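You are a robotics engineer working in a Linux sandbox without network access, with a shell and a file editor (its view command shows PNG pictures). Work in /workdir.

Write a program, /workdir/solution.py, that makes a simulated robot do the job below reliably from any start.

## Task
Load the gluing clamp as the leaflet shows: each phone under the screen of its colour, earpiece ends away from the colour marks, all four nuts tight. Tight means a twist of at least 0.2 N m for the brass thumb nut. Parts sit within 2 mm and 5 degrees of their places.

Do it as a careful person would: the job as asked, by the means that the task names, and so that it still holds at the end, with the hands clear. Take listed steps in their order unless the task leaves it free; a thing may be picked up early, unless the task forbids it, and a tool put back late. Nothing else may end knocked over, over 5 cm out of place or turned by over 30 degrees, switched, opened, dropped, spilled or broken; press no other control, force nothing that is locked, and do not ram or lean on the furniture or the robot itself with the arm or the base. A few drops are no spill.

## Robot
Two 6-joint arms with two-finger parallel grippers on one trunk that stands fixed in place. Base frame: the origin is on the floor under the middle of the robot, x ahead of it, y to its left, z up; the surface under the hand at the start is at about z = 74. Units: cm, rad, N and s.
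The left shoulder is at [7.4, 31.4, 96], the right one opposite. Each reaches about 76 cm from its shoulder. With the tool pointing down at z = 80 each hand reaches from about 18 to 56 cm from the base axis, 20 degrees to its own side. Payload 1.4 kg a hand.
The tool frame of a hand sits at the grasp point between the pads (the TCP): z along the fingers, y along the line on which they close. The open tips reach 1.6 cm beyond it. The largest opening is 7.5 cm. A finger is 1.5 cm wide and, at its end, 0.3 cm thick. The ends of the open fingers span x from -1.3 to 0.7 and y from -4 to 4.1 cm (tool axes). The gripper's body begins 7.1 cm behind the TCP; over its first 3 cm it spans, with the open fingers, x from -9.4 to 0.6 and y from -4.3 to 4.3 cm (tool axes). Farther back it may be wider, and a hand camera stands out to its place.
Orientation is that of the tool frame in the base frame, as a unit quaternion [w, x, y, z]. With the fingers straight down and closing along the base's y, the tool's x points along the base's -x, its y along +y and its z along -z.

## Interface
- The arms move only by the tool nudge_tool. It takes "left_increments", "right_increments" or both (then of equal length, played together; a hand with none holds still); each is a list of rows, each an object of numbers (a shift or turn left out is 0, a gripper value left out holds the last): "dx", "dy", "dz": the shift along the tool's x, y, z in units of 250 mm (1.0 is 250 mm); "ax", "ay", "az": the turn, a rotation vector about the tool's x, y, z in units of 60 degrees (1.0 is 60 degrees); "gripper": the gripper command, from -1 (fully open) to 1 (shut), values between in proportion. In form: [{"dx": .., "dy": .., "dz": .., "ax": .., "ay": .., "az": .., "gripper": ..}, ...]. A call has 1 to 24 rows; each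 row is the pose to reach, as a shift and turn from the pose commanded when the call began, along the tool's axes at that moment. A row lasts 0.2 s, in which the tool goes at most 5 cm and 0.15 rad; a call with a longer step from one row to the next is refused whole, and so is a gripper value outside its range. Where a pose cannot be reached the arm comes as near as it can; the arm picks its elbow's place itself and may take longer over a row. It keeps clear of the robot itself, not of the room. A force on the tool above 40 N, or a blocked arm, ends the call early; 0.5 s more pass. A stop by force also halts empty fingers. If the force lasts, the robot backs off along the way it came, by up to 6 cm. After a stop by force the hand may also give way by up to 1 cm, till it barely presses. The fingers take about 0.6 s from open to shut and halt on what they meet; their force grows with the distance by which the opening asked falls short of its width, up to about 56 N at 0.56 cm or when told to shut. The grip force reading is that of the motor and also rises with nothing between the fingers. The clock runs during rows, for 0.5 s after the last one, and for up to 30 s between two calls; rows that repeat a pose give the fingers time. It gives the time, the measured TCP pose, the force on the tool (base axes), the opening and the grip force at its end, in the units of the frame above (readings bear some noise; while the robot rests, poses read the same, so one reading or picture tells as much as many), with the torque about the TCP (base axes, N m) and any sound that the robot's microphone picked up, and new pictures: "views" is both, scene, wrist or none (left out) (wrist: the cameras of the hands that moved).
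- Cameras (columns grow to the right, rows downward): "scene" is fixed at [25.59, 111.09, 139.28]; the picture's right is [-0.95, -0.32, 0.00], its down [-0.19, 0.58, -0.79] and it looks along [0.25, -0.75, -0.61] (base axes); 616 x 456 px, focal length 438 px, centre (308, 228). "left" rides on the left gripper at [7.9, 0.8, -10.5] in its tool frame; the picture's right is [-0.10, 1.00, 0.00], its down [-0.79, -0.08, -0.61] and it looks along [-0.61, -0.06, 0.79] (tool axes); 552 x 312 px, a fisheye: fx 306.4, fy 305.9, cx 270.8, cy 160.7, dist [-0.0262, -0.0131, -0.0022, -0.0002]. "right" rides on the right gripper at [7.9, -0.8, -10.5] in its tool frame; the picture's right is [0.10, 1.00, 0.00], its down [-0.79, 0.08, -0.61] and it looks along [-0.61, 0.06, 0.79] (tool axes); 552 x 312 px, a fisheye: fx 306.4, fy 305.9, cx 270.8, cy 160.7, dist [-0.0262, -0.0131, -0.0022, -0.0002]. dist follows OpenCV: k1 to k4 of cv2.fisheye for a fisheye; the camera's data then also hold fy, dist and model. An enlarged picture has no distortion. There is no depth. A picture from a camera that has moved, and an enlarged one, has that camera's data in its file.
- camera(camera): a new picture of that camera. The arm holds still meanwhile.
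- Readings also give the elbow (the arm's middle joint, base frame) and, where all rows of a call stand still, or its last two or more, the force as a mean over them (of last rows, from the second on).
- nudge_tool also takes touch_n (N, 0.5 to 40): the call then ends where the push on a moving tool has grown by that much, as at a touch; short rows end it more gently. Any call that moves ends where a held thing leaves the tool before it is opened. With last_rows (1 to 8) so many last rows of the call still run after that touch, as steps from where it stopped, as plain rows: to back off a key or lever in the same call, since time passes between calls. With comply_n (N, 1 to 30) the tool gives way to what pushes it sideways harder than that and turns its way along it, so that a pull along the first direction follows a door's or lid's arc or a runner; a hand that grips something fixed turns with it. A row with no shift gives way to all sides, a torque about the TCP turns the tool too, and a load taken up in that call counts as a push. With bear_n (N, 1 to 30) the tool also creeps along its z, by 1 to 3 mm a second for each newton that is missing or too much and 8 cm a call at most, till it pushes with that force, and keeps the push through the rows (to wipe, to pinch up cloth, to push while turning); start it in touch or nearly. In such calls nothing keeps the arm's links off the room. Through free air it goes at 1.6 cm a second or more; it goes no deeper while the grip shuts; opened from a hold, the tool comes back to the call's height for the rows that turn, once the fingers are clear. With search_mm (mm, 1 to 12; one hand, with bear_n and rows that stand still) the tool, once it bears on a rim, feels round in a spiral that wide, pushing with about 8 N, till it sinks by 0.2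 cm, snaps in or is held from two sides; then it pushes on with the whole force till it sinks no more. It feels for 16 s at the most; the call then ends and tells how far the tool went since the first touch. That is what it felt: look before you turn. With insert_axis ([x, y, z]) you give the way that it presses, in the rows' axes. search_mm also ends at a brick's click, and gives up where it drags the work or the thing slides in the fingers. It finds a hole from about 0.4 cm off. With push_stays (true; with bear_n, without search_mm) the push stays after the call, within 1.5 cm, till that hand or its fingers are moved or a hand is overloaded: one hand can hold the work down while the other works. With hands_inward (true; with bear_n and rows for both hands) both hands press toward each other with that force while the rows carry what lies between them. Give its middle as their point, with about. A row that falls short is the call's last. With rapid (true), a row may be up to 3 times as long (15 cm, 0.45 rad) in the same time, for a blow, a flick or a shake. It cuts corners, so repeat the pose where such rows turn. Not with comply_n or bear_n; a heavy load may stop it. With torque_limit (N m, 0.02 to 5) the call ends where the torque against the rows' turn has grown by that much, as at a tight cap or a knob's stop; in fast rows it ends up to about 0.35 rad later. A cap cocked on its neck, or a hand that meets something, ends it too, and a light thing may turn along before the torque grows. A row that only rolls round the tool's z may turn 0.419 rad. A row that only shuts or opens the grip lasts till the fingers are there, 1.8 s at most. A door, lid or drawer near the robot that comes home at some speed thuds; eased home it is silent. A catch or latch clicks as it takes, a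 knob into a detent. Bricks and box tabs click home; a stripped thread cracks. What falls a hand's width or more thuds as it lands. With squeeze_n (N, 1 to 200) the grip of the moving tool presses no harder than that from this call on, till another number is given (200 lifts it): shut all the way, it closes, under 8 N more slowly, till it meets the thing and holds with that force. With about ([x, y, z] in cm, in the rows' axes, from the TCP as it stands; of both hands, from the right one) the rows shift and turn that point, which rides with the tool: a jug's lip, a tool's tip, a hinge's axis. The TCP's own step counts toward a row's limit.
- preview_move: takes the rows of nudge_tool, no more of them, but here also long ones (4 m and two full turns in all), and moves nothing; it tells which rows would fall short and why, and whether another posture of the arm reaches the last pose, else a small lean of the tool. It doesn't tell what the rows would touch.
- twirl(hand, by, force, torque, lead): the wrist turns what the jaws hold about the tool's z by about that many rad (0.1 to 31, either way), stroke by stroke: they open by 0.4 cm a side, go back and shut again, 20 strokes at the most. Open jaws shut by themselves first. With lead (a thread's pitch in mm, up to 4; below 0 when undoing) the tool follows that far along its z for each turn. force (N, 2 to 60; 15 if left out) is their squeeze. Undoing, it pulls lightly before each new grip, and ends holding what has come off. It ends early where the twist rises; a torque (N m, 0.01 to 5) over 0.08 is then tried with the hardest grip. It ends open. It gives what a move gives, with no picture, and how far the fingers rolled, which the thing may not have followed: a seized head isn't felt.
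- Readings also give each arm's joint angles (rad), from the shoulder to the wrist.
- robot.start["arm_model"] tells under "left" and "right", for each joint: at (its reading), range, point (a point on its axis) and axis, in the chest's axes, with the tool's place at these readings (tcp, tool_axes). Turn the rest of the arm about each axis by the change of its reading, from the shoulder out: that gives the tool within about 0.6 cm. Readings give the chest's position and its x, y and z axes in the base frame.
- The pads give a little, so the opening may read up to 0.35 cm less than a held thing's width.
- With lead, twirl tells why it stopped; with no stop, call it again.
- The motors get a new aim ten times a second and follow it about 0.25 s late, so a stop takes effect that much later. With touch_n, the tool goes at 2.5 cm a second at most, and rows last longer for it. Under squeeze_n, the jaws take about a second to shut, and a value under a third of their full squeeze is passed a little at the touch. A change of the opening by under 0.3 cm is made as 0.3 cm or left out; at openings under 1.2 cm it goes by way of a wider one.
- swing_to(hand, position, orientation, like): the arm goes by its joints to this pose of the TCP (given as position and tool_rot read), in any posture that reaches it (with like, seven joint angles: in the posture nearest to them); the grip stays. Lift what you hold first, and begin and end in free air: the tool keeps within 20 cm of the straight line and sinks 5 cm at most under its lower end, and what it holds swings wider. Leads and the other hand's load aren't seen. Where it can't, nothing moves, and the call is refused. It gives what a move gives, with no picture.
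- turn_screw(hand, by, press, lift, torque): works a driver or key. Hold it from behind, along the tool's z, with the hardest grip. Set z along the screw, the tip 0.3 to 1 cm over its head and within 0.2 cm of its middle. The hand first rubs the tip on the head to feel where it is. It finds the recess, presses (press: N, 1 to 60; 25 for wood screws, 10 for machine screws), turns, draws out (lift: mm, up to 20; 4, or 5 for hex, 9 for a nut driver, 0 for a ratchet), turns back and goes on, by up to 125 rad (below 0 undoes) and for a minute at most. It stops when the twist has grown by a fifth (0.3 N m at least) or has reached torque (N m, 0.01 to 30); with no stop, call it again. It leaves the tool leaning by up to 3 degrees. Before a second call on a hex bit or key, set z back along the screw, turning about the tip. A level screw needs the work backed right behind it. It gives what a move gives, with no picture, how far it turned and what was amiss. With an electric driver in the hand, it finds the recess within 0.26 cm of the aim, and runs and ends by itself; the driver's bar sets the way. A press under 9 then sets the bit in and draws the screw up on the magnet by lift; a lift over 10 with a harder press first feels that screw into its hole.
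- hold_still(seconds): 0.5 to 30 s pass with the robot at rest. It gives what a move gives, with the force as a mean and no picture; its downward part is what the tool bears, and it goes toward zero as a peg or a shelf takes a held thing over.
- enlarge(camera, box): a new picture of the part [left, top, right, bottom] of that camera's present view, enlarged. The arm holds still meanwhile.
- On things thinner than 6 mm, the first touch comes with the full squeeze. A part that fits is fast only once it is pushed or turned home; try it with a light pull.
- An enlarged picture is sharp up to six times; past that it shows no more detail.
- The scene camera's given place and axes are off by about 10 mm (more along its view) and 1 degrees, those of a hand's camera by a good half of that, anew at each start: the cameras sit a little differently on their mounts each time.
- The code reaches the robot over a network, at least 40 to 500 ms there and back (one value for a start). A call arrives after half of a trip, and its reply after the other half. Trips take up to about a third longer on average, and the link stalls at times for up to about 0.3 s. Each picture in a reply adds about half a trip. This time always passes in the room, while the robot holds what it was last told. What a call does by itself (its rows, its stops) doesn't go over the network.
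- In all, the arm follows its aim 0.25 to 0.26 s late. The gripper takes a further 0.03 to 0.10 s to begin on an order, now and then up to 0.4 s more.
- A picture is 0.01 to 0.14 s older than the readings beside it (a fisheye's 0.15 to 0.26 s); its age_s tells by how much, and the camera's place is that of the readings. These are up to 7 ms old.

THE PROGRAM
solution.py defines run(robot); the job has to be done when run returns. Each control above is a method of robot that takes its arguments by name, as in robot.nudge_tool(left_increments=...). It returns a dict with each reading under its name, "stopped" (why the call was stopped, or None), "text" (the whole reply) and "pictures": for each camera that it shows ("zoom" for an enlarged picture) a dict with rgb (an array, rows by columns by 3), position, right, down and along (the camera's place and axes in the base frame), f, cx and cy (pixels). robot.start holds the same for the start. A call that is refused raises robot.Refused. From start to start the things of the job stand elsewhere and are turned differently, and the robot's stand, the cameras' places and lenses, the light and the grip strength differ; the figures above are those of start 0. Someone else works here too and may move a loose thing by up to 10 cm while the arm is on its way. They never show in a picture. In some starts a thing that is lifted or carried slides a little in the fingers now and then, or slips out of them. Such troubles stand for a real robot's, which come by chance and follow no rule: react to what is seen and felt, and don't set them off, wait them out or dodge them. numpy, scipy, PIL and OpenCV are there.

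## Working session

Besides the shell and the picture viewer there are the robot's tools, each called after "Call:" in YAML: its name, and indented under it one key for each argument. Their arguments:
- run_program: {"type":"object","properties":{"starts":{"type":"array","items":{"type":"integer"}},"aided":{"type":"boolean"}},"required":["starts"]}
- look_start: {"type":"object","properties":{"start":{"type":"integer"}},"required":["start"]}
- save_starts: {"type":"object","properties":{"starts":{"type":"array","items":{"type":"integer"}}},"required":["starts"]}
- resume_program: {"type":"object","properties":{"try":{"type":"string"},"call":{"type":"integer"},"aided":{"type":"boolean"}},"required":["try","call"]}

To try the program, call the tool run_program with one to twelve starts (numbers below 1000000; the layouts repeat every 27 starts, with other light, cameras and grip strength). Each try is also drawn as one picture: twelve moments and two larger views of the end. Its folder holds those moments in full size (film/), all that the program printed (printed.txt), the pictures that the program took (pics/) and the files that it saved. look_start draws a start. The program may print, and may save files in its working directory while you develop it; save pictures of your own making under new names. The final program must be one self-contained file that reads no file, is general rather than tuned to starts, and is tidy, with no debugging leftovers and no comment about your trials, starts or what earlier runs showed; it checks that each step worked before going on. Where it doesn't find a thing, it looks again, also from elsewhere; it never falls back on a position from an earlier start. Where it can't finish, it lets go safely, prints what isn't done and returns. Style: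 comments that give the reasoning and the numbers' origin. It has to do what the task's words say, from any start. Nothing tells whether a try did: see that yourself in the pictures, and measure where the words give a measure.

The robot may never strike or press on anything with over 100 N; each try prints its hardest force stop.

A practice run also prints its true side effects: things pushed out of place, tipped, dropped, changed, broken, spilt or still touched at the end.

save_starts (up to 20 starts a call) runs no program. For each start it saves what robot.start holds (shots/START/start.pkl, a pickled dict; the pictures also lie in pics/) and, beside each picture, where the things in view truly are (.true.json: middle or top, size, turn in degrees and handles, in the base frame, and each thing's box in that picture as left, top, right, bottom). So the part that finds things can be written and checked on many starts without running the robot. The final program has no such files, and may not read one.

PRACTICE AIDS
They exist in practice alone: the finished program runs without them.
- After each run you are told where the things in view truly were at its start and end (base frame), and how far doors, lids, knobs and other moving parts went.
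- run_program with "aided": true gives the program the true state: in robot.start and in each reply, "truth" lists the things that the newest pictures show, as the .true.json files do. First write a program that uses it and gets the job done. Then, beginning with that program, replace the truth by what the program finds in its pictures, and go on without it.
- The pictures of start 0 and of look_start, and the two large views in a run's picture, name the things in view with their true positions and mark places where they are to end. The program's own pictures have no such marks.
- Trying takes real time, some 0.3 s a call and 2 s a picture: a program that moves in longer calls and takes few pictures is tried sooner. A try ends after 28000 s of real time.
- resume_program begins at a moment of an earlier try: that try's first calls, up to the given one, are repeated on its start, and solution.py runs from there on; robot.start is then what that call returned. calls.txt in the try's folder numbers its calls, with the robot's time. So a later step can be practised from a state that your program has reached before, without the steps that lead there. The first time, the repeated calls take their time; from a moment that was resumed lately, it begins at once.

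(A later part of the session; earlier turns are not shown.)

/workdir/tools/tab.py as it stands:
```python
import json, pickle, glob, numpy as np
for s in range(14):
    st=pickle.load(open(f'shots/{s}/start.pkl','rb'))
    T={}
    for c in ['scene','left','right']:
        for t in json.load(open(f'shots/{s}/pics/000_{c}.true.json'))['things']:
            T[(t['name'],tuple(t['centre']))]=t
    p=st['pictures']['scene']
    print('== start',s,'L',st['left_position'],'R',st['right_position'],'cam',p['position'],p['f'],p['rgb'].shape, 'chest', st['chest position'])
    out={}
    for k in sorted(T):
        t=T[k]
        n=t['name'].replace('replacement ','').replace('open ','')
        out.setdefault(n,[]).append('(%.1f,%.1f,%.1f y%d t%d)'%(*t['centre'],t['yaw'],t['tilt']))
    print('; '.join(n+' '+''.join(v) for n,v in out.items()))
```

```bash
cd /workdir; cat src/30_vision.py src/40_kin.py
```

```text
# ---------------------------------------------------------------- seeing

def luminance(c):
    return c @ np.array([0.3, 0.5, 0.2], np.float32)


# How much of a tint a colour has; an edge of that tint has more of it inside than outside.
TINTS = {
    'dark': lambda c: -luminance(c),
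    'light': luminance,
    'blue': lambda c: c[..., 2] - c[..., 0],
    'gold': lambda c: c[..., 0] - c[..., 2],
    'red': lambda c: c[..., 0] - c[..., 1],
    'orange': lambda c: np.minimum(c[..., 0] - c[..., 1], 3 * (c[..., 1] - c[..., 2])),
    'steel': lambda c: 2 * (c[..., 2] - c[..., 1]) + 0.5 * np.minimum(c[..., 1] - c[..., 0], 0),
    'brass': lambda c: np.minimum(c[..., 0], c[..., 1]) * 1.5 - c[..., 2] * 1.2,
}


def mat_colour(pictures):
    """The mat is the greenest of the large, bright, pale areas; it serves as the white balance."""
    c = np.vstack([p.rgb[::3, ::3].reshape(-1, 3) for p in pictures]).astype(float) + 1
    c = c[(c[:, 1] > 80) & (c.min(1) > 0.65 * c.max(1))]
    green = c[:, 1] / c[:, ::2].max(1)
    low, high = np.percentile(green, (70, 95))
    return np.median(c[(green >= low) & (green <= high)], axis=0)


def colour_classes(rgb, mat):
    """Soft memberships, 0 to 1, by hue, saturation and brightness beside the mat's."""
    balanced = (rgb * (np.array([0.89, 1.0, 0.89]) / mat)).astype(np.float32)
    hue, sat, value = cv2.split(cv2.cvtColor(balanced, cv2.COLOR_RGB2HSV))

    def hues(low, high, soft=5):
        return ramp(np.abs(wrap(hue - (low + high) / 2, 360)), (high - low + soft) / 2, (high - low - soft) / 2)
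    lit = ramp(value, 0.12, 0.22)
    return {
        'black': ramp(value, 0.52, 0.34) * ramp(sat * value, 0.24, 0.14),
        'dim': ramp(value / cv2.blur(value, (21, 21)).clip(0.05), 0.9, 0.65),
        'mat': ramp(balanced[..., 1] / balanced[..., ::2].mean(2).clip(0.01), 1.04, 1.09) * ramp(sat, 0.45, 0.3) * lit,
        'red': hues(-25, 5) * ramp(sat, 0.2, 0.35) * lit,
        'orange': hues(6, 25) * ramp(sat, 0.4, 0.55) * lit,
        'gold': hues(21, 60) * ramp(sat, 0.22, 0.38) * lit,
        'blue': hues(195, 245) * ramp(sat, 0.35, 0.5) * lit,
        'brass': np.maximum(hues(30, 72) * ramp(sat, 0.25, 0.4) * lit, ramp(value, 1.35, 1.5)),
    }


class Sighting:
    """A fitted pose in the world, with the share and the number of edge points that agree."""

    def __init__(self, T, share=0.0, count=0, colour=0.0):
        self.T, self.share, self.count, self.colour = T, share, count, colour


class Picture:
    """A hand camera's picture. T is the camera's pose; `screen` lists (solid, pose) in the way."""

    def __init__(self, data, T=np.eye(4), mat=None, hand=()):
        self.rgb, self.T, self.mat, self.hand = np.asarray(data['rgb']), T, mat, list(hand)
        self.f = np.array([data['f'], data.get('fy') or data['f']], float)
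        self.centre = np.array([data['cx'], data['cy']], float)
        self.lens = np.r_[data['dist'][::-1], 1] if data.get('model') == 'fisheye' else None
        self.smooth = cv2.GaussianBlur(self.rgb.astype(np.float32), (0, 0), 0.7)

    def pixel(self, points):
        X = apply(inv(self.T), points)
        if self.lens is None:
            return X[..., :2] / np.maximum(X[..., 2:], 1e-3) * self.f + self.centre
        r = np.maximum(norm(X[..., :2]), 1e-9)
        angle = np.minimum(np.arctan2(r, X[..., 2]), 1.4)
        return X[..., :2] * (angle * np.polyval(self.lens, angle ** 2) / r)[..., None] * self.f + self.centre

    def ray(self, pixels):
        d = (pixels - self.centre) / self.f
        if self.lens is not None:
            angle = r = np.maximum(norm(d), 1e-9)
            for _ in range(10):
                angle = r / np.polyval(self.lens, angle ** 2)
            d = d * (np.tan(angle) / r)[..., None]
        return unit(np.c_[d, np.ones(len(d))]) @ self.T[:3, :3].T

    def colours(self, pixels):
        """Pixel i covers i to i + 1 in the cameras' data, hence the half."""
        at = (pixels - 0.5).astype(np.float32)
        return cv2.remap(self.smooth, at[..., 0], at[..., 1], cv2.INTER_CUBIC, borderMode=cv2.BORDER_REPLICATE)

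    def shows(self, points, others=()):
        pixels = self.pixel(points)
        seen = (pixels > 3).all(1) & (pixels < np.array(self.rgb.shape[1::-1]) - 4).all(1)
        for bodies, margin in ((self.hand, 0.15), (others, 0.06)):
            for solid, T in bodies:
                back = inv(T)
                seen[seen] = ~solid.hides(apply(back, self.T[:3, 3]), apply(back, points[seen]), margin, 0.99)
        return seen

    def edges(self, shape, T, reach, others):
        """For each model edge point, the sight line to the best edge within `reach` rad across it."""
        eye = self.T[:3, 3]
        distance = norm(T[:3, 3] - eye)
        step = np.clip(min(6 * distance / self.f[0], 0.1 * shape.half[0]), 0.08, 0.3)
        blur = distance * max(3 / self.f[0], 1.5 * reach)
        points, along, out, tint = shape.edge_points(apply(inv(T), eye), step, blur)
        seen = self.shows(apply(T, points), others)
        if seen.sum() < 8:
            return None
        points, along, out, tint = points[seen], along[seen], out[seen], tint[seen]
        X, d = apply(T, points), along @ T[:3, :3].T
        across = unit(np.cross(X - eye, d))
        across *= np.sign((across * (out @ T[:3, :3].T)).sum(1))[:, None]
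        at = self.pixel(X)
        tangent = unit(self.pixel(X + 1e-3 * d) - at)
        normal = tangent[:, ::-1] * (-1, 1)
        gain = ((self.pixel(X + 1e-4 * norm(X - eye)[:, None] * across) - at) * normal).sum(1) / 1e-4
        normal *= np.sign(gain)[:, None]
        width = np.clip(reach * np.median(np.abs(gain)), 2, 45)
        offsets = np.arange(-int(width) - 3, int(width) + 4.0)
        profile = np.mean([self.colours((at + s * tangent)[:, None] + offsets[:, None] * normal[:, None])
                           for s in (-1.2, 0, 1.2)], axis=0)
        change = norm(profile[:, 2:] - profile[:, :-2])
        contrast = change.copy()
        for name in set(tint) - {'any'}:
            amount = TINTS[name](profile[tint == name])
            contrast[tint == name] = amount[:, :-2] - amount[:, 2:]
        contrast, middle, offsets = contrast[:, 1:-1], change[:, 1:-1], offsets[2:-2]
        # An edge is a peak of colour change with the right sense, above the grain of 4 grey levels.
        peak = (middle >= change[:, :-2]) & (middle > change[:, 2:]) & (contrast > np.maximum(4, 0.2 * middle))
        merit = peak * np.sqrt(np.abs(contrast)) * np.exp(-0.5 * (offsets / width) ** 2)
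        i, j = np.arange(len(at)), merit.argmax(1)
        a, b, c = change[i, j], change[i, j + 1], change[i, j + 2]
        offset = offsets[j] + np.clip(0.5 * (a - c) / np.minimum(a - 2 * b + c, -1e-6), -0.5, 0.5)
        weight = (merit[i, j] > 0) * np.clip(contrast[i, j] / 15, 0, 1)
        return points, along, self.ray(at + offset[:, None] * normal), np.abs(gain), weight

    def colour_score(self, shape, T, others):
        """Agreement of the visible patches with their colour classes, from -1 to 1."""
        total = weights = 1e-9
        for colour, weight, points in shape.patches:
            points = apply(T, points)
            seen = self.shows(points, others)
            if seen.any() and colour != 'dim':
                member = colour_classes(self.colours(self.pixel(points[seen])[None]), self.mat)[colour]
                total += weight * seen.mean() * (2 * member.mean() - 1)
                weights += abs(weight) * seen.mean()
        return total / weights

    def candidates(self, shape, plane, radius, most, others=(), yaws=None):
        """Poses in a plane where the shape's colour patches match best, best first."""
        cell, size = 0.3, norm(shape.half) + 1.7
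        k, n = int(size / cell) + 1, int((radius + size) / cell) + 1
        axis = np.arange(-n, n + 1) * cell
        points = apply(plane, np.stack(np.meshgrid(axis, axis, 0), -1).reshape(-1, 3))
        seen = self.shows(points, others).reshape(len(axis), -1)
        classes = colour_classes(self.colours(self.pixel(points).reshape(len(axis), -1, 2)), self.mat)
        maps = {colour: ((2 * classes[colour] - 1) * seen).astype(np.float32) for colour, _, _ in shape.patches}
        if yaws is None:
            # Steps that move the far corner by about 0.6 cm.
            yaws = np.linspace(0, shape.period, int(shape.period * size / 0.7) + 1, endpoint=False)
        scores = np.zeros((len(yaws), 2 * (n - k) + 1, 2 * (n - k) + 1), np.float32)
        for score, yaw in zip(scores, yaws):
            kernels = {colour: np.zeros((2 * k + 1, 2 * k + 1), np.float32) for colour in maps}
            for colour, weight, spots in shape.patches:
                column, row = (np.round(apply(turn(z=yaw), spots)[:, :2] / cell).astype(int) + k).T
                np.add.at(kernels[colour], (row, column), weight / len(spots))
            for colour in maps:
                score += cv2.matchTemplate(maps[colour], kernels[colour], cv2.TM_CCORR)
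        best, which = scores.max(0) / sum(abs(w) for _, w, _ in shape.patches), scores.argmax(0)
        found = []
        while len(found) < most and best.max() > 0.3:
            row, column = map(int, np.unravel_index(best.argmax(), best.shape))
            found.append(plane @ flat(axis[column + k], axis[row + k], 0, yaws[which[row, column]]))
            cv2.circle(best, (column, row), int(min(2.5, 1.6 * shape.half.min()) / cell), -1, -1)
        return found


def fit(pictures, shape, T, reach=0.6, trust=(1.0, 0.1), others=()):
    """Moves the pose T till the shape's edges lie on those in the pictures.

    `reach` is how far off they may be at first, in cm; `trust` the guess's spread in cm and rad.
    """
    guess, prior = T, np.diag(np.repeat(trust, 3) ** -2.0)
    angle = reach / norm(T[:3, 3] - pictures[0].T[:3, 3])
    while True:
        found = [(p, p.edges(shape, T, angle, others)) for p in pictures]
        found = [(np.tile(p.T[:3, 3], (len(e[0]), 1)), *e) for p, e in found if e]
        if not found:
            return Sighting(guess)
        eye, points, along, rays, gain, weight = map(np.concatenate, zip(*found))
        for i in range(6):
            X = apply(T, points)
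            normal = unit(np.cross(rays, along @ T[:3, :3].T)) * (gain / norm(X - eye))[:, None]
            error = (normal * (X - eye)).sum(1)
            J = np.c_[normal, np.cross(X - T[:3, 3], normal)]
            # Points that disagree lose their say as the limit, in pixels, shrinks.
            limit = np.maximum(0.6 * 0.7 ** i * angle * gain, 0.6)
            w = weight / (1 + (error / limit) ** 2) ** 2 / (2 * limit) ** 2
            T = moved(T, -np.linalg.solve(J.T @ (J * w[:, None]) + prior, J.T @ (w * error) + prior @ gap(guess, T)))
        if angle < 0.005:
            good = (weight > 0) & (np.abs(error) < np.maximum(1.0, 0.025 * gain / norm(X - eye)))
            return Sighting(T, good.mean(), good.sum())
        angle /= 2


# ---------------------------------------------------------------- the arms

def tool_pose(reply, side):
    w, x, y, z = reply[side + '_tool_rot']
    return pose(reply[side + '_position'], Rotation.from_quat((x, y, z, w)).as_matrix())


class Chain:
    """An arm's kinematics: a swivel, three pitch joints in one plane, a wrist yaw and a roll."""

    def __init__(self, start, side):
        model = start['arm_model'][side]
        self.used = [i for i, axis in enumerate(model['axis']) if norm(np.array(axis)) > 0.5]
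        # One arm counts its swivel, wrist yaw and roll the other way round.
        mirror = -np.sign(model['axis'][0][2])
        self.sense = np.array([mirror, 1, 1, 1, mirror, mirror])
        q, points = self.angles(model['at']), np.array(model['point'])[self.used] + start['chest position']
        self.low, self.high = np.sort([self.angles(end) for end in np.array(model['range']).T], axis=0)
        self.base = points[0] * (1, 1, 0)
        R = self.axes(q)
        # The wrist centre is where the roll axis meets that of the wrist yaw.
        points[4] = points[5] + R[:, 2] * ((points[4] - points[5]) @ R[:, 2])
        plane = apply(turn(z=q[0]), points[1:5] - self.base) @ (1j, 0, 1)
        # In the arm's plane, as complex numbers (up + i outward), each link at pitch 0.
        self.shoulder, self.links = plane[0], np.diff(plane) / np.exp(1j * np.cumsum(q[1:4]))
        self.hand = (np.array(model['tcp']) + start['chest position'] - points[4]) @ R * (1, 0, 1)

    def angles(self, reading):
        middle = np.array([0, 0, 0, 0, np.pi / 2, 0])
        return middle + self.sense * (np.array(reading)[self.used] - middle)

    @staticmethod
    def axes(q):
        return rot((0, 0, -q[0])) @ rot((0, q[1:4].sum(), 0)) @ rot((np.pi / 2 - q[4], 0, 0)) @ rot((0, 0, -q[5]))

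    def pivots(self, q):
        return self.shoulder + np.r_[0, np.cumsum(self.links * np.exp(1j * np.cumsum(q[1:4])))]

    def forward(self, q):
        wrist, R = self.pivots(q)[-1], self.axes(q)
        return pose(self.base + (wrist.imag * np.cos(q[0]), -wrist.imag * np.sin(q[0]), wrist.real) + R @ self.hand, R)

    def inverse(self, T):
        """The joint angles with the elbow up; too far a pose gives a straight elbow."""
        x, y, z = T[:3, 3] - T[:3, :3] @ self.hand - self.base
        swivel = -np.arctan2(y, x)
        R = rot((0, 0, swivel)) @ T[:3, :3]
        pitch = np.pi + np.arctan2(-R[0, 2], -R[2, 2])
        yaw, roll = np.pi / 2 + np.arcsin(R[1, 2]), -np.arctan2(R[1, 0], R[1, 1])
        span = z + 1j * np.hypot(x, y) - self.shoulder - self.links[2] * np.exp(1j * pitch)
        a, b = np.abs(self.links[:2])
        bend = np.arccos(np.clip((abs(span) ** 2 - a * a - b * b) / (2 * a * b), -1, 1))
        elbow = bend - np.angle(self.links[1] / self.links[0])
        shoulder = np.angle(span / (self.links[0] + self.links[1] * np.exp(1j * elbow)))
        return np.array([swivel, shoulder, elbow, pitch - shoulder - elbow, yaw, roll])

    def jacobian(self, q):
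        T = self.forward(q)
        return np.array([gap(T, self.forward(q + d)) for d in 1e-4 * np.eye(6)]).T / 1e-4
```

```bash
cd /workdir; cat dev/common.py dev/base.py dev/arm3.py; cat tmp/v1.py tmp/v2.py; python3 tools/tab.py
```

```text
import pickle,time,json,glob,sys
for f in sorted(glob.glob('/workdir/src/[1-9]*.py')): exec(compile(open(f).read(),f,'exec'))
np.set_printoptions(suppress=True,precision=3,linewidth=200)
def q2T(p,q): return pose(p,Rotation.from_quat([*q[1:],q[0]]).as_matrix())
def camT(d): return pose(d['position'],Rotation.from_matrix(np.array([d['right'],d['down'],d['along']],float).T).as_matrix())
def overlay(pic,items,scale=2,others=()):
    im=cv2.resize(pic.rgb,None,fx=scale,fy=scale,interpolation=cv2.INTER_CUBIC)
    for shape,T,*lab in items:
        e=pic.edges(shape,T,.004,others)
        if e is None: continue
        P,al,rays,g,w=e; uv=pic.pixel(apply(T,P)); q=pic.pixel(pic.T[:3,3]+rays*10)
        for a,b,ww in zip(uv,q,w):
            cv2.circle(im,tuple(int(v) for v in (a*scale-.5)*16),12,(0,255,0) if ww>0 and norm(a-b)<1.2 else (255,0,255),-1,cv2.LINE_AA,4)
        if lab: cv2.putText(im,lab[0],tuple(int(v) for v in pic.pixel(T[:3,3])*scale-[25,0]),0,.45,(255,255,0),1,cv2.LINE_AA)
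    return im
def sheet(ims,cols,out='/workdir/tmp/a.png'):
    rows=[]
    for r in range(0,len(ims),cols):
        R=ims[r:r+cols]; h=max(i.shape[0] for i in R); rows.append(np.hstack([np.pad(i,((0,h-i.shape[0]),(0,0),(0,0))) for i in R]))
    w=max(r.shape[1] for r in rows); cv2.imwrite(out,np.vstack([np.pad(r,((0,0),(0,w-r.shape[1]),(0,0))) for r in rows])[...,::-1])
import pickle, time, numpy as np
from scipy.spatial.transform import Rotation as Rot

def q2R(q): return Rot.from_quat([q[1],q[2],q[3],q[0]]).as_matrix()
def R2q(R):
    x,y,z,w=Rot.from_matrix(R).as_quat(); return [float(w),float(x),float(y),float(z)]
def rv(v): return Rot.from_rotvec(v).as_matrix()
def lg(R): return Rot.from_matrix(R).as_rotvec()
DOWN=np.diag([-1.,1,-1])
def ori(yaw=0,tilt=0,side=0):
    "yaw about base z; tilt>0 fingers point away from the camera side; degrees"
    return rv([0,0,np.radians(yaw)])@rv([0,-np.radians(tilt),0])@rv([np.radians(side),0,0])@DOWN

class Log:
    def __init__(s,robot):
        s.r=robot; s.L=[]; s.start=robot.start; s.Refused=robot.Refused; s.npic=0
        s.L.append(('start',{},{k:v for k,v in robot.start.items() if k!='pictures'},{}))
    def __getattr__(s,n):
        f=getattr(s.r,n)
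        def g(**k):
            t=time.time()
            r=f(**k)
            pics=r.get('pictures') or {}
            s.L.append((n,k,{a:b for a,b in r.items() if a!='pictures'},pics))
            s.L[-1][2]['real']=time.time()-t
            return r
        return g
    def save(s): pickle.dump(s.L,open('log.pkl','wb'))

class Arm:
    def __init__(s,robot,side):
        s.r=robot; s.side=side; s.last=robot.start; s.grip=-1
        s.p=np.array(robot.start[side+'_position']); s.R=q2R(robot.start[side+'_tool_rot'])
    def meas(s): return np.array(s.last[s.side+'_position']), q2R(s.last[s.side+'_tool_rot'])
    def swing(s,p,R):
        s.last=s.r.swing_to(hand=s.side,position=[float(v) for v in p],orientation=R2q(R)); s.p=np.array(p,float); s.R=R; return s.last
    def move(s,p=None,R=None,step=3.0,ang=0.12,hold=0,grip=None,**kw):
        p=s.p if p is None else np.array(p,float); R=s.R if R is None else R
        d=s.R.T@(p-s.p); w=lg(s.R.T@R)
        n=max(1,int(np.ceil(max(np.linalg.norm(d)/step,np.linalg.norm(w)/ang))))
        if n+hold>24:
            s.move((s.p+p)/2,s.R@rv(w/2),step,ang,0,grip,**{k:v for k,v in kw.items() if k!='views'})
            return s.move(p,R,step,ang,hold,grip,**kw)
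        rows=[]
        for i in list(range(1,n+1))+[n]*hold:
            a=d*i/n/25; b=w*i/n/(np.pi/3)
            row=dict(dx=float(a[0]),dy=float(a[1]),dz=float(a[2]),ax=float(b[0]),ay=float(b[1]),az=float(b[2]))
            if grip is not None: row['gripper']=float(grip)
            rows.append(row)
        s.last=s.r.nudge_tool(**{s.side+'_increments':rows},**kw); s.p=p; s.R=R
        return s.last
    def show(s,tag=''):
        p,R=s.meas(); r=s.last; k=s.side
        print(tag,'t',r['time_s'],'p',p,'err',np.round(p-s.p,2),'rot',np.round(np.degrees(lg(R@s.R.T)),1),'F',r[k+'_ft_force'],'M',r[k+'_moment'],'op',r[k+'_opening'],r[k+'_grip_force'],'stop',r['stopped'])

def run(robot):
    lr=Log(robot)
    try: experiment(lr)
    finally: lr.save()
class Arm3:
    def __init__(s,robot,side):
        s.r=robot; s.side=side; s.K=Kin(robot.start,side); s.take(robot.start); s.cmd=None
        s.w=np.radians([.33,1.4,1.1,.8,.6,.7]); s.b=np.zeros(6); s.trace=[]
    def take(s,r):
        s.last=r; q=np.array(r[s.side+'_joint angles'])[s.K.use]
        s.p=np.array(r[s.side+'_position']); s.R=q2R(r[s.side+'_tool_rot'])
        q2=s.K.ik(s.p,s.R,q); s.q=q if q2 is None else q2
    def swing(s,q):
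        p,R=s.K.fk(q); s.take(s.r.swing_to(hand=s.side,position=[float(v) for v in p],orientation=R2q(R))); s.cmd=q.copy()
    def play(s,qs,grip=None,**kw):
        if s.cmd is None: s.swing(s.q)
        rows=[]; a=s.cmd
        for b in qs:
            b=np.clip(b,s.K.rng[:,0]+.01,s.K.rng[:,1]-.01)
            (p0,R0),(p1,R1)=s.K.fk(a),s.K.fk(b); n=int(max(np.linalg.norm(p1-p0)/4.3,np.linalg.norm(lg(R0.T@R1))/.135))+1
            rows+=[a+(b-a)*(i+1)/n for i in range(n)]; a=b
        while rows:
            part,rows=rows[:24],rows[24:]; p0,R0=s.K.fk(s.cmd); out=[]
            for q in part:
                p,R=s.K.fk(q); d=np.r_[R0.T@(p-p0)/25,lg(R0.T@R)/(np.pi/3)]
                row=dict(zip(('dx','dy','dz','ax','ay','az'),map(float,d)))
                if grip is not None: row['gripper']=float(grip)
                out.append(row)
            k=dict(kw)
            if rows: k.pop('views',None)
            r=s.r.nudge_tool(**{s.side+'_increments':out},**k); s.take(r); s.cmd=part[-1]
            short=[r[key] for key in r if 'reach' in key]
            if short or r['stopped']:
                print('!!',short,r['stopped']); s.cmd=None; return False
        return True
    def go(s,p,R,step=3.5,hold=2,**kw):
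        q1=s.K.ik(np.array(p,float),R)
        if q1 is None or s.K.margin(q1)<.02: print('unreachable',p); return False
        q0=s.q; P=[s.K.fk(q0+(q1-q0)*t) for t in np.linspace(0,1,9)]
        n=int(8*max(max(np.linalg.norm(a[0]-b[0])/step,np.linalg.norm(lg(a[1].T@b[1]))/0.12) for a,b in zip(P,P[1:])))+1
        lead=np.clip((q1-q0)/.002,-1,1)*s.w+s.b
        return s.play([q0+(q1-q0)*t+lead for t in np.arange(1,n+1)/n]+[q1+lead]*hold,**kw)
    def zoom(s,box): return s.r.enlarge(camera=s.side,box=[int(v) for v in box])
exec(open('dev/common.py').read())
F=make_fingers(7.49); ims=[]; out={'left':[],'right':[]}; mounts={}
for s in range(14):
    st=pickle.load(open(f'shots/{s}/start.pkl','rb'))
    for side in out:
        d=st['pictures'][side]; Tt=q2T(st[side+'_position'],st[side+'_tool_rot']); M=inv(Tt)@camT(d)
        p=Picture(d,M); t=time.time()
        f=max((fit([p],F,shift(x,y),.4,(.5,.015)) for x in (-.4,0,.4) for y in (-.4,0,.4)),key=lambda f:f.share)
        M2=inv(f.T)@M; print(s,side,'%.2f'%f.share,f.count,M2[:3,3],rotvec(f.T[:3,:3])/DEG,mat_colour([p]),'%.2f'%(time.time()-t)); mounts[s,side]=M2
        if f.share>.7: out[side].append(M2[:3,3])
        ims.append(overlay(p,[(F,f.T)])[200:440,300:780])
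for k,v in out.items(): print(k,np.mean(v,0),np.std(v,0))
sheet(ims,4); pickle.dump(mounts,open('tmp/mounts.pkl','wb'))
exec(open('dev/common.py').read())
mounts=pickle.load(open('tmp/mounts.pkl','rb')); ims=[]; FB=finger_bodies(7.49)
S=[('bed',BED,75.6)]+[('p'+c[0],PHONE[c],75.2) for c in COLOURS]+[('s'+c[0],SCREEN[c],75.6) for c in COLOURS]+[('pad',PAD,75.2),('plat',PLATEN,75.2),('bar',BAR,75.4),('nut',NUT,75.8)]
for s in map(int,sys.argv[1:]):
    st=pickle.load(open(f'shots/{s}/start.pkl','rb'))
    for side in ('left','right'):
        d=st['pictures'][side]; Tt=q2T(st[side+'_position'],st[side+'_tool_rot'])
        p=Picture(d,Tt@mounts[s,side],hand=[(b,Tt) for b in FB]); p.mat=mat_colour([p]); items=[]; t=time.time(); txt=[]
        for n,sh,z in S:
            for T in p.candidates(sh,shift(45,Tt[1,3],z),30,5):
                f=fit([p],sh,T,.6,(2,.08)); c=p.colour_score(sh,f.T,())
                if f.share>.45 and c>.3: items.append((sh,f.T,'%s %d %d'%(n,f.share*100,c*100)))
        print(s,side,p.mat,'%.1f s'%(time.time()-t),[i[2] for i in items]); ims.append(overlay(p,items,1.75))
sheet(ims,2)
== start 0 L [21.33, 50.89, 98.57] R [26.92, -2.29, 96.27] cam [ 25.59 111.09 139.28] 437.5 (456, 616, 3) chest [0.01, -0.01, 96.01]
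black platen (53.3,9.0,74.8 y-90 t0)(54.3,-18.8,74.6 y160 t2)(59.9,-4.4,74.8 y83 t0); blue screen (37.1,0.0,75.4 y-90 t0); brass thumb nut (28.2,40.0,75.1 y-109 t0); gluing clamp bed (51.7,30.0,77.6 y-90 t0); gold screen (37.1,-9.0,75.4 y-90 t0); blue phone (35.8,73.0,74.8 y-110 t0); gold phone (37.1,51.0,74.8 y-90 t0); white phone (35.2,60.7,74.8 y94 t0); orange foam pad (49.4,59.3,74.8 y-102 t0)(53.3,51.0,74.8 y-90 t0)(53.3,69.0,74.8 y-90 t0); red clamp bar (34.9,30.0,74.9 y-90 t0)(39.5,30.0,74.9 y-90 t0); white screen (37.1,9.0,75.4 y-90 t0)
== start 1 L [30.33, 14.54, 99.05] R [31.17, -11.05, 96.21] cam [ -4.52  73.65 159.47] 558.7 (456, 616, 3) chest [-0.01, -0.01, 95.99]
black platen (46.1,-17.8,74.8 y104 t0)(48.3,-6.0,74.8 y-90 t0)(49.2,-30.6,74.8 y-120 t4); blue screen (32.1,-15.0,75.4 y-90 t0); brass thumb nut (22.2,21.6,74.7 y-7 t0); gluing clamp bed (46.7,15.0,77.6 y-90 t0); gold screen (32.1,-24.0,75.4 y-90 t0); blue phone (31.4,57.3,74.8 y46 t0); gold phone (32.1,36.0,74.8 y-90 t0); white phone (32.1,45.0,74.8 y-90 t0); orange foam pad (47.9,39.7,74.8 y-67 t0)(48.3,60.5,74.8 y34 t3)(53.1,49.2,74.8 y-81 t0); red clamp bar (29.9,15.0,74.9 y-90 t0)(34.5,15.0,74.9 y-90 t0); white screen (32.1,-6.0,75.4 y-90 t0)
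== start 2 L [24.99, 47.32, 95.86] R [32.0, -9.01, 96.19] cam [ 34.17 -78.68 109.37] 571.9 (456, 616, 3) chest [0.01, -0.0, 96.0]
black platen (54.9,-27.2,74.7 y11 t3)(58.3,-10.0,74.8 y-90 t0)(58.3,-1.0,74.8 y-90 t0); blue screen (42.1,-10.0,75.4 y-90 t0); brass thumb nut (35.2,33.0,75.1 y-120 t0); gluing clamp bed (56.7,20.0,77.6 y-90 t0); gold screen (42.1,-19.0,75.4 y-90 t0); blue phone (42.1,59.0,74.8 y-90 t0); gold phone (42.1,41.0,74.8 y-90 t0); white phone (42.1,50.0,74.8 y-90 t0); orange foam pad (55.1,64.1,74.8 y28 t0)(58.3,41.0,74.8 y-90 t0)(58.3,50.0,74.8 y-90 t0); red clamp bar (39.9,20.0,74.9 y-90 t0)(44.5,20.0,74.9 y-90 t0); white screen (42.1,-1.0,75.4 y-90 t0)
== start 3 L [23.93, 48.72, 101.77] R [27.97, -43.53, 98.38] cam [  0.87 -35.84 173.28] 472.9 (456, 616, 3) chest [0.0, 0.02, 96.0]
black platen (47.5,-11.8,74.8 y-158 t0)(53.4,-26.1,74.7 y179 t3)(60.0,-12.2,74.8 y-156 t0); blue screen (37.1,-10.0,75.4 y-90 t0); brass thumb nut (27.0,28.5,75.0 y84 t47); gluing clamp bed (51.7,20.0,77.6 y-90 t0); gold screen (37.1,-19.0,75.4 y-90 t0); blue phone (31.1,65.5,74.8 y-50 t3); gold phone (37.1,41.0,74.8 y-90 t0); white phone (37.1,50.0,74.8 y-90 t0); orange foam pad (53.3,41.0,74.8 y-90 t0)(53.3,50.0,74.8 y-90 t0)(53.3,61.9,74.8 y111 t0); red clamp bar (34.9,20.0,74.9 y-90 t0)(39.5,20.0,74.9 y-90 t0); white screen (37.1,-1.0,75.4 y-90 t0)
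== start 4 L [24.67, 48.33, 95.89] R [32.03, -9.33, 96.19] cam [-79.05 -98.13 227.3 ] 626.4 (456, 616, 3) chest [-0.02, -0.01, 95.99]
black platen (51.9,-20.8,74.8 y16 t0)(58.3,-1.0,74.8 y-90 t0)(65.0,-11.1,74.8 y-85 t0); blue screen (42.1,-10.0,75.4 y-90 t0); brass thumb nut (32.0,31.8,74.7 y42 t0); gluing clamp bed (56.7,20.0,77.6 y-90 t0); gold screen (42.1,-19.0,75.4 y-90 t0); blue phone (37.0,64.2,74.8 y158 t0); gold phone (42.1,41.0,74.8 y-90 t0); white phone (36.6,48.3,74.8 y90 t0); orange foam pad (58.3,41.0,74.8 y-90 t0)(58.3,50.0,74.8 y-90 t0)(58.3,59.0,74.8 y-90 t0); red clamp bar (39.9,20.0,74.9 y-90 t0)(44.5,20.0,74.9 y-90 t0); white screen (42.1,-1.0,75.4 y-90 t0)
== start 5 L [26.71, 45.41, 95.91] R [30.28, -13.89, 96.16] cam [-44.48 -96.33 198.09] 626.4 (456, 616, 3) chest [0.01, -0.01, 95.99]
black platen (48.2,-31.6,74.7 y-135 t3)(48.3,-6.0,74.8 y-90 t0)(53.4,-19.2,74.8 y84 t0); blue screen (32.1,-15.0,75.4 y-90 t0); brass thumb nut (22.5,35.0,75.0 y142 t24); gluing clamp bed (46.7,15.0,77.6 y-90 t0); gold screen (32.1,-24.0,75.4 y-90 t0); blue phone (26.3,56.9,74.8 y45 t0); gold phone (32.1,36.0,74.8 y-90 t0); white phone (32.1,45.0,74.8 y-90 t0); orange foam pad (48.3,36.0,74.8 y-90 t0)(48.3,45.0,74.8 y-90 t0)(48.5,59.5,74.8 y45 t0); red clamp bar (29.9,15.0,74.9 y-90 t0)(34.5,15.0,74.9 y-90 t0); white screen (32.1,-6.0,75.4 y-90 t0)
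== start 6 L [34.76, 19.17, 96.27] R [34.71, -18.71, 96.16] cam [ 21.02  89.52 147.64] 428.7 (456, 616, 3) chest [-0.0, 0.01, 96.0]
black platen (58.3,-6.0,74.8 y-90 t0)(62.3,-29.4,74.8 y-4 t0)(64.8,-14.4,74.8 y98 t0); blue screen (42.1,-15.0,75.4 y-90 t0); brass thumb nut (32.1,38.5,74.9 y172 t15); gluing clamp bed (56.7,15.0,77.6 y-90 t0); gold screen (42.1,-24.0,75.4 y-90 t0); blue phone (44.0,59.7,74.8 y108 t0); gold phone (42.1,36.0,74.8 y-90 t0); white phone (42.1,45.0,74.8 y-90 t0); orange foam pad (57.5,58.8,74.8 y-164 t0)(58.3,36.0,74.8 y-90 t0)(58.3,45.0,74.8 y-90 t0); red clamp bar (39.9,15.0,74.9 y-90 t0)(44.5,15.0,74.9 y-90 t0); white screen (42.1,-6.0,75.4 y-90 t0)
== start 7 L [25.21, 47.68, 95.9] R [31.8, -9.98, 96.18] cam [ -7.19  85.3  195.56] 565.6 (456, 616, 3) chest [-0.0, 0.0, 96.02]
black platen (48.1,-12.0,74.8 y149 t0)(53.3,-1.0,74.8 y-90 t0)(57.2,-25.7,74.7 y99 t5); blue screen (37.1,-10.0,75.4 y-90 t0); brass thumb nut (30.0,33.6,75.1 y-163 t0); gluing clamp bed (51.7,20.0,77.6 y-90 t0); gold screen (37.1,-19.0,75.4 y-90 t0); blue phone (36.8,64.0,74.8 y135 t0); gold phone (37.1,41.0,74.8 y-90 t0); white phone (37.1,50.0,74.8 y-90 t0); orange foam pad (53.3,41.0,74.8 y-90 t0)(53.3,50.0,74.8 y-90 t0)(55.4,61.7,74.8 y54 t0); red clamp bar (34.9,20.0,74.9 y-90 t0)(39.5,20.0,74.9 y-90 t0); white screen (37.1,-1.0,75.4 y-90 t0)
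== start 8 L [34.63, 26.15, 96.13] R [29.38, -41.02, 96.0] cam [-13.88 119.99 165.75] 626.4 (456, 616, 3) chest [0.0, -0.0, 96.0]
black platen (52.7,-18.8,74.8 y144 t0)(58.3,-5.0,74.8 y-90 t0)(58.3,4.0,74.8 y-90 t0); blue screen (42.1,-5.0,75.4 y-90 t0); brass thumb nut (34.3,39.1,75.1 y167 t0); gluing clamp bed (56.7,25.0,77.6 y-90 t0); gold screen (42.1,-14.0,75.4 y-90 t0); blue phone (44.0,69.3,74.8 y162 t0); gold phone (44.1,46.7,74.8 y-99 t0); white phone (42.1,55.0,74.8 y-90 t0); orange foam pad (58.3,46.0,74.8 y-90 t0)(58.3,55.0,74.8 y-90 t0)(58.3,64.0,74.8 y-90 t0); red clamp bar (39.9,25.0,74.9 y-90 t0)(44.5,25.0,74.9 y-90 t0); white screen (42.1,4.0,75.4 y-90 t0)
== start 9 L [35.77, 33.2, 96.1] R [26.81, -2.24, 96.27] cam [ 29.07 113.26 141.19] 484.2 (456, 616, 3) chest [0.01, 0.01, 96.01]
black platen (53.3,0.0,74.8 y-90 t0)(53.3,9.0,74.8 y-90 t0)(53.6,-12.6,74.8 y-177 t0); blue screen (37.1,0.0,75.4 y-90 t0); brass thumb nut (28.1,12.6,75.1 y18 t0); gluing clamp bed (51.7,30.0,77.6 y-90 t0); gold screen (37.1,-9.0,75.4 y-90 t0); blue phone (37.1,69.0,74.8 y-90 t0); gold phone (37.1,51.0,74.8 y-90 t0); white phone (37.1,60.0,74.8 y-90 t0); orange foam pad (53.3,51.0,74.8 y-90 t0)(53.3,60.0,74.8 y-90 t0)(58.7,72.4,74.8 y40 t0); red clamp bar (34.9,30.0,74.9 y-90 t0)(39.5,30.0,74.9 y-90 t0); white screen (37.1,9.0,75.4 y-90 t0)
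== start 10 L [23.73, 48.97, 95.95] R [26.7, -4.72, 96.16] cam [ -3.13  93.96 194.13] 578.8 (456, 616, 3) chest [-0.01, 0.01, 96.01]
black platen (53.3,-5.0,74.8 y-90 t0)(53.3,4.0,74.8 y-90 t0)(54.6,-17.1,74.8 y81 t0); blue screen (37.1,-5.0,75.4 y-90 t0); brass thumb nut (29.4,66.0,75.1 y-133 t0); gluing clamp bed (51.7,25.0,77.6 y-90 t0); gold screen (37.1,-14.0,75.4 y-90 t0); blue phone (46.9,69.6,74.8 y179 t0); gold phone (37.1,46.0,74.8 y-90 t0); white phone (30.9,54.5,74.8 y-92 t0); orange foam pad (53.3,46.0,74.8 y-90 t0)(53.3,55.0,74.8 y-90 t0)(57.9,65.0,74.8 y173 t0); red clamp bar (34.9,25.0,74.9 y-90 t0)(39.5,25.0,74.9 y-90 t0); white screen (37.1,4.0,75.4 y-90 t0)
== start 11 L [30.64, 24.97, 98.17] R [26.9, -3.86, 96.21] cam [-13.05  97.41 188.94] 560.7 (456, 616, 3) chest [-0.0, -0.01, 96.0]
black platen (53.3,9.0,74.8 y-90 t0)(53.8,-18.4,74.6 y82 t3)(58.0,0.3,74.8 y-103 t0); blue screen (37.1,0.0,75.4 y-90 t0); brass thumb nut (27.1,41.0,74.7 y155 t0); gluing clamp bed (51.7,30.0,77.6 y-90 t0); gold screen (37.1,-9.0,75.4 y-90 t0); blue phone (31.5,72.4,74.8 y76 t0); gold phone (34.8,53.0,74.8 y93 t0); white phone (39.3,61.6,74.8 y101 t0); orange foam pad (47.2,72.8,74.8 y-32 t0)(53.3,51.0,74.8 y-90 t0)(53.3,60.0,74.8 y-90 t0); red clamp bar (34.9,30.0,74.9 y-90 t0)(39.5,30.0,74.9 y-90 t0); white screen (37.1,9.0,75.4 y-90 t0)
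== start 12 L [26.56, 45.6, 97.95] R [29.0, -16.33, 101.25] cam [ 47.63  87.72 161.12] 398.4 (456, 616, 3) chest [-0.0, -0.01, 96.0]
black platen (54.4,-31.9,74.7 y-75 t4)(63.3,-6.0,74.8 y-90 t0)(66.1,-14.4,74.8 y94 t0); blue screen (47.1,-15.0,75.4 y-90 t0); brass thumb nut (38.2,28.2,75.1 y-99 t0); gluing clamp bed (61.7,15.0,77.6 y-90 t0); gold screen (47.1,-24.0,75.4 y-90 t0); blue phone (47.1,58.2,74.8 y4 t0); gold phone (47.1,36.0,74.8 y-90 t0); white phone (47.1,45.0,74.8 y-90 t0); orange foam pad (63.3,36.0,74.8 y-90 t0)(63.3,45.0,74.8 y-90 t0)(65.8,59.9,74.8 y-131 t0); red clamp bar (44.9,15.0,74.9 y-90 t0)(49.5,15.0,74.9 y-90 t0); white screen (47.1,-6.0,75.4 y-90 t0)
== start 13 L [28.41, 56.6, 96.23] R [26.47, -8.09, 101.88] cam [  6.55 109.61 187.06] 575.2 (456, 616, 3) chest [-0.01, 0.0, 96.0]
black platen (58.3,-22.0,74.7 y40 t3)(58.3,-5.0,74.8 y-90 t0)(58.3,4.0,74.8 y-90 t0); blue screen (42.1,-5.0,75.4 y-90 t0); brass thumb nut (35.6,33.7,75.1 y-25 t0); gluing clamp bed (56.7,25.0,77.6 y-90 t0); gold screen (42.1,-14.0,75.4 y-90 t0); blue phone (42.3,68.0,74.8 y55 t0); gold phone (42.1,46.0,74.8 y-90 t0); white phone (36.1,54.0,74.8 y-100 t0); orange foam pad (58.3,46.0,74.8 y-90 t0)(58.3,55.0,74.8 y-90 t0)(59.3,67.2,74.8 y37 t0); red clamp bar (39.9,25.0,74.9 y-90 t0)(44.5,25.0,74.9 y-90 t0); white screen (42.1,4.0,75.4 y-90 t0)
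```

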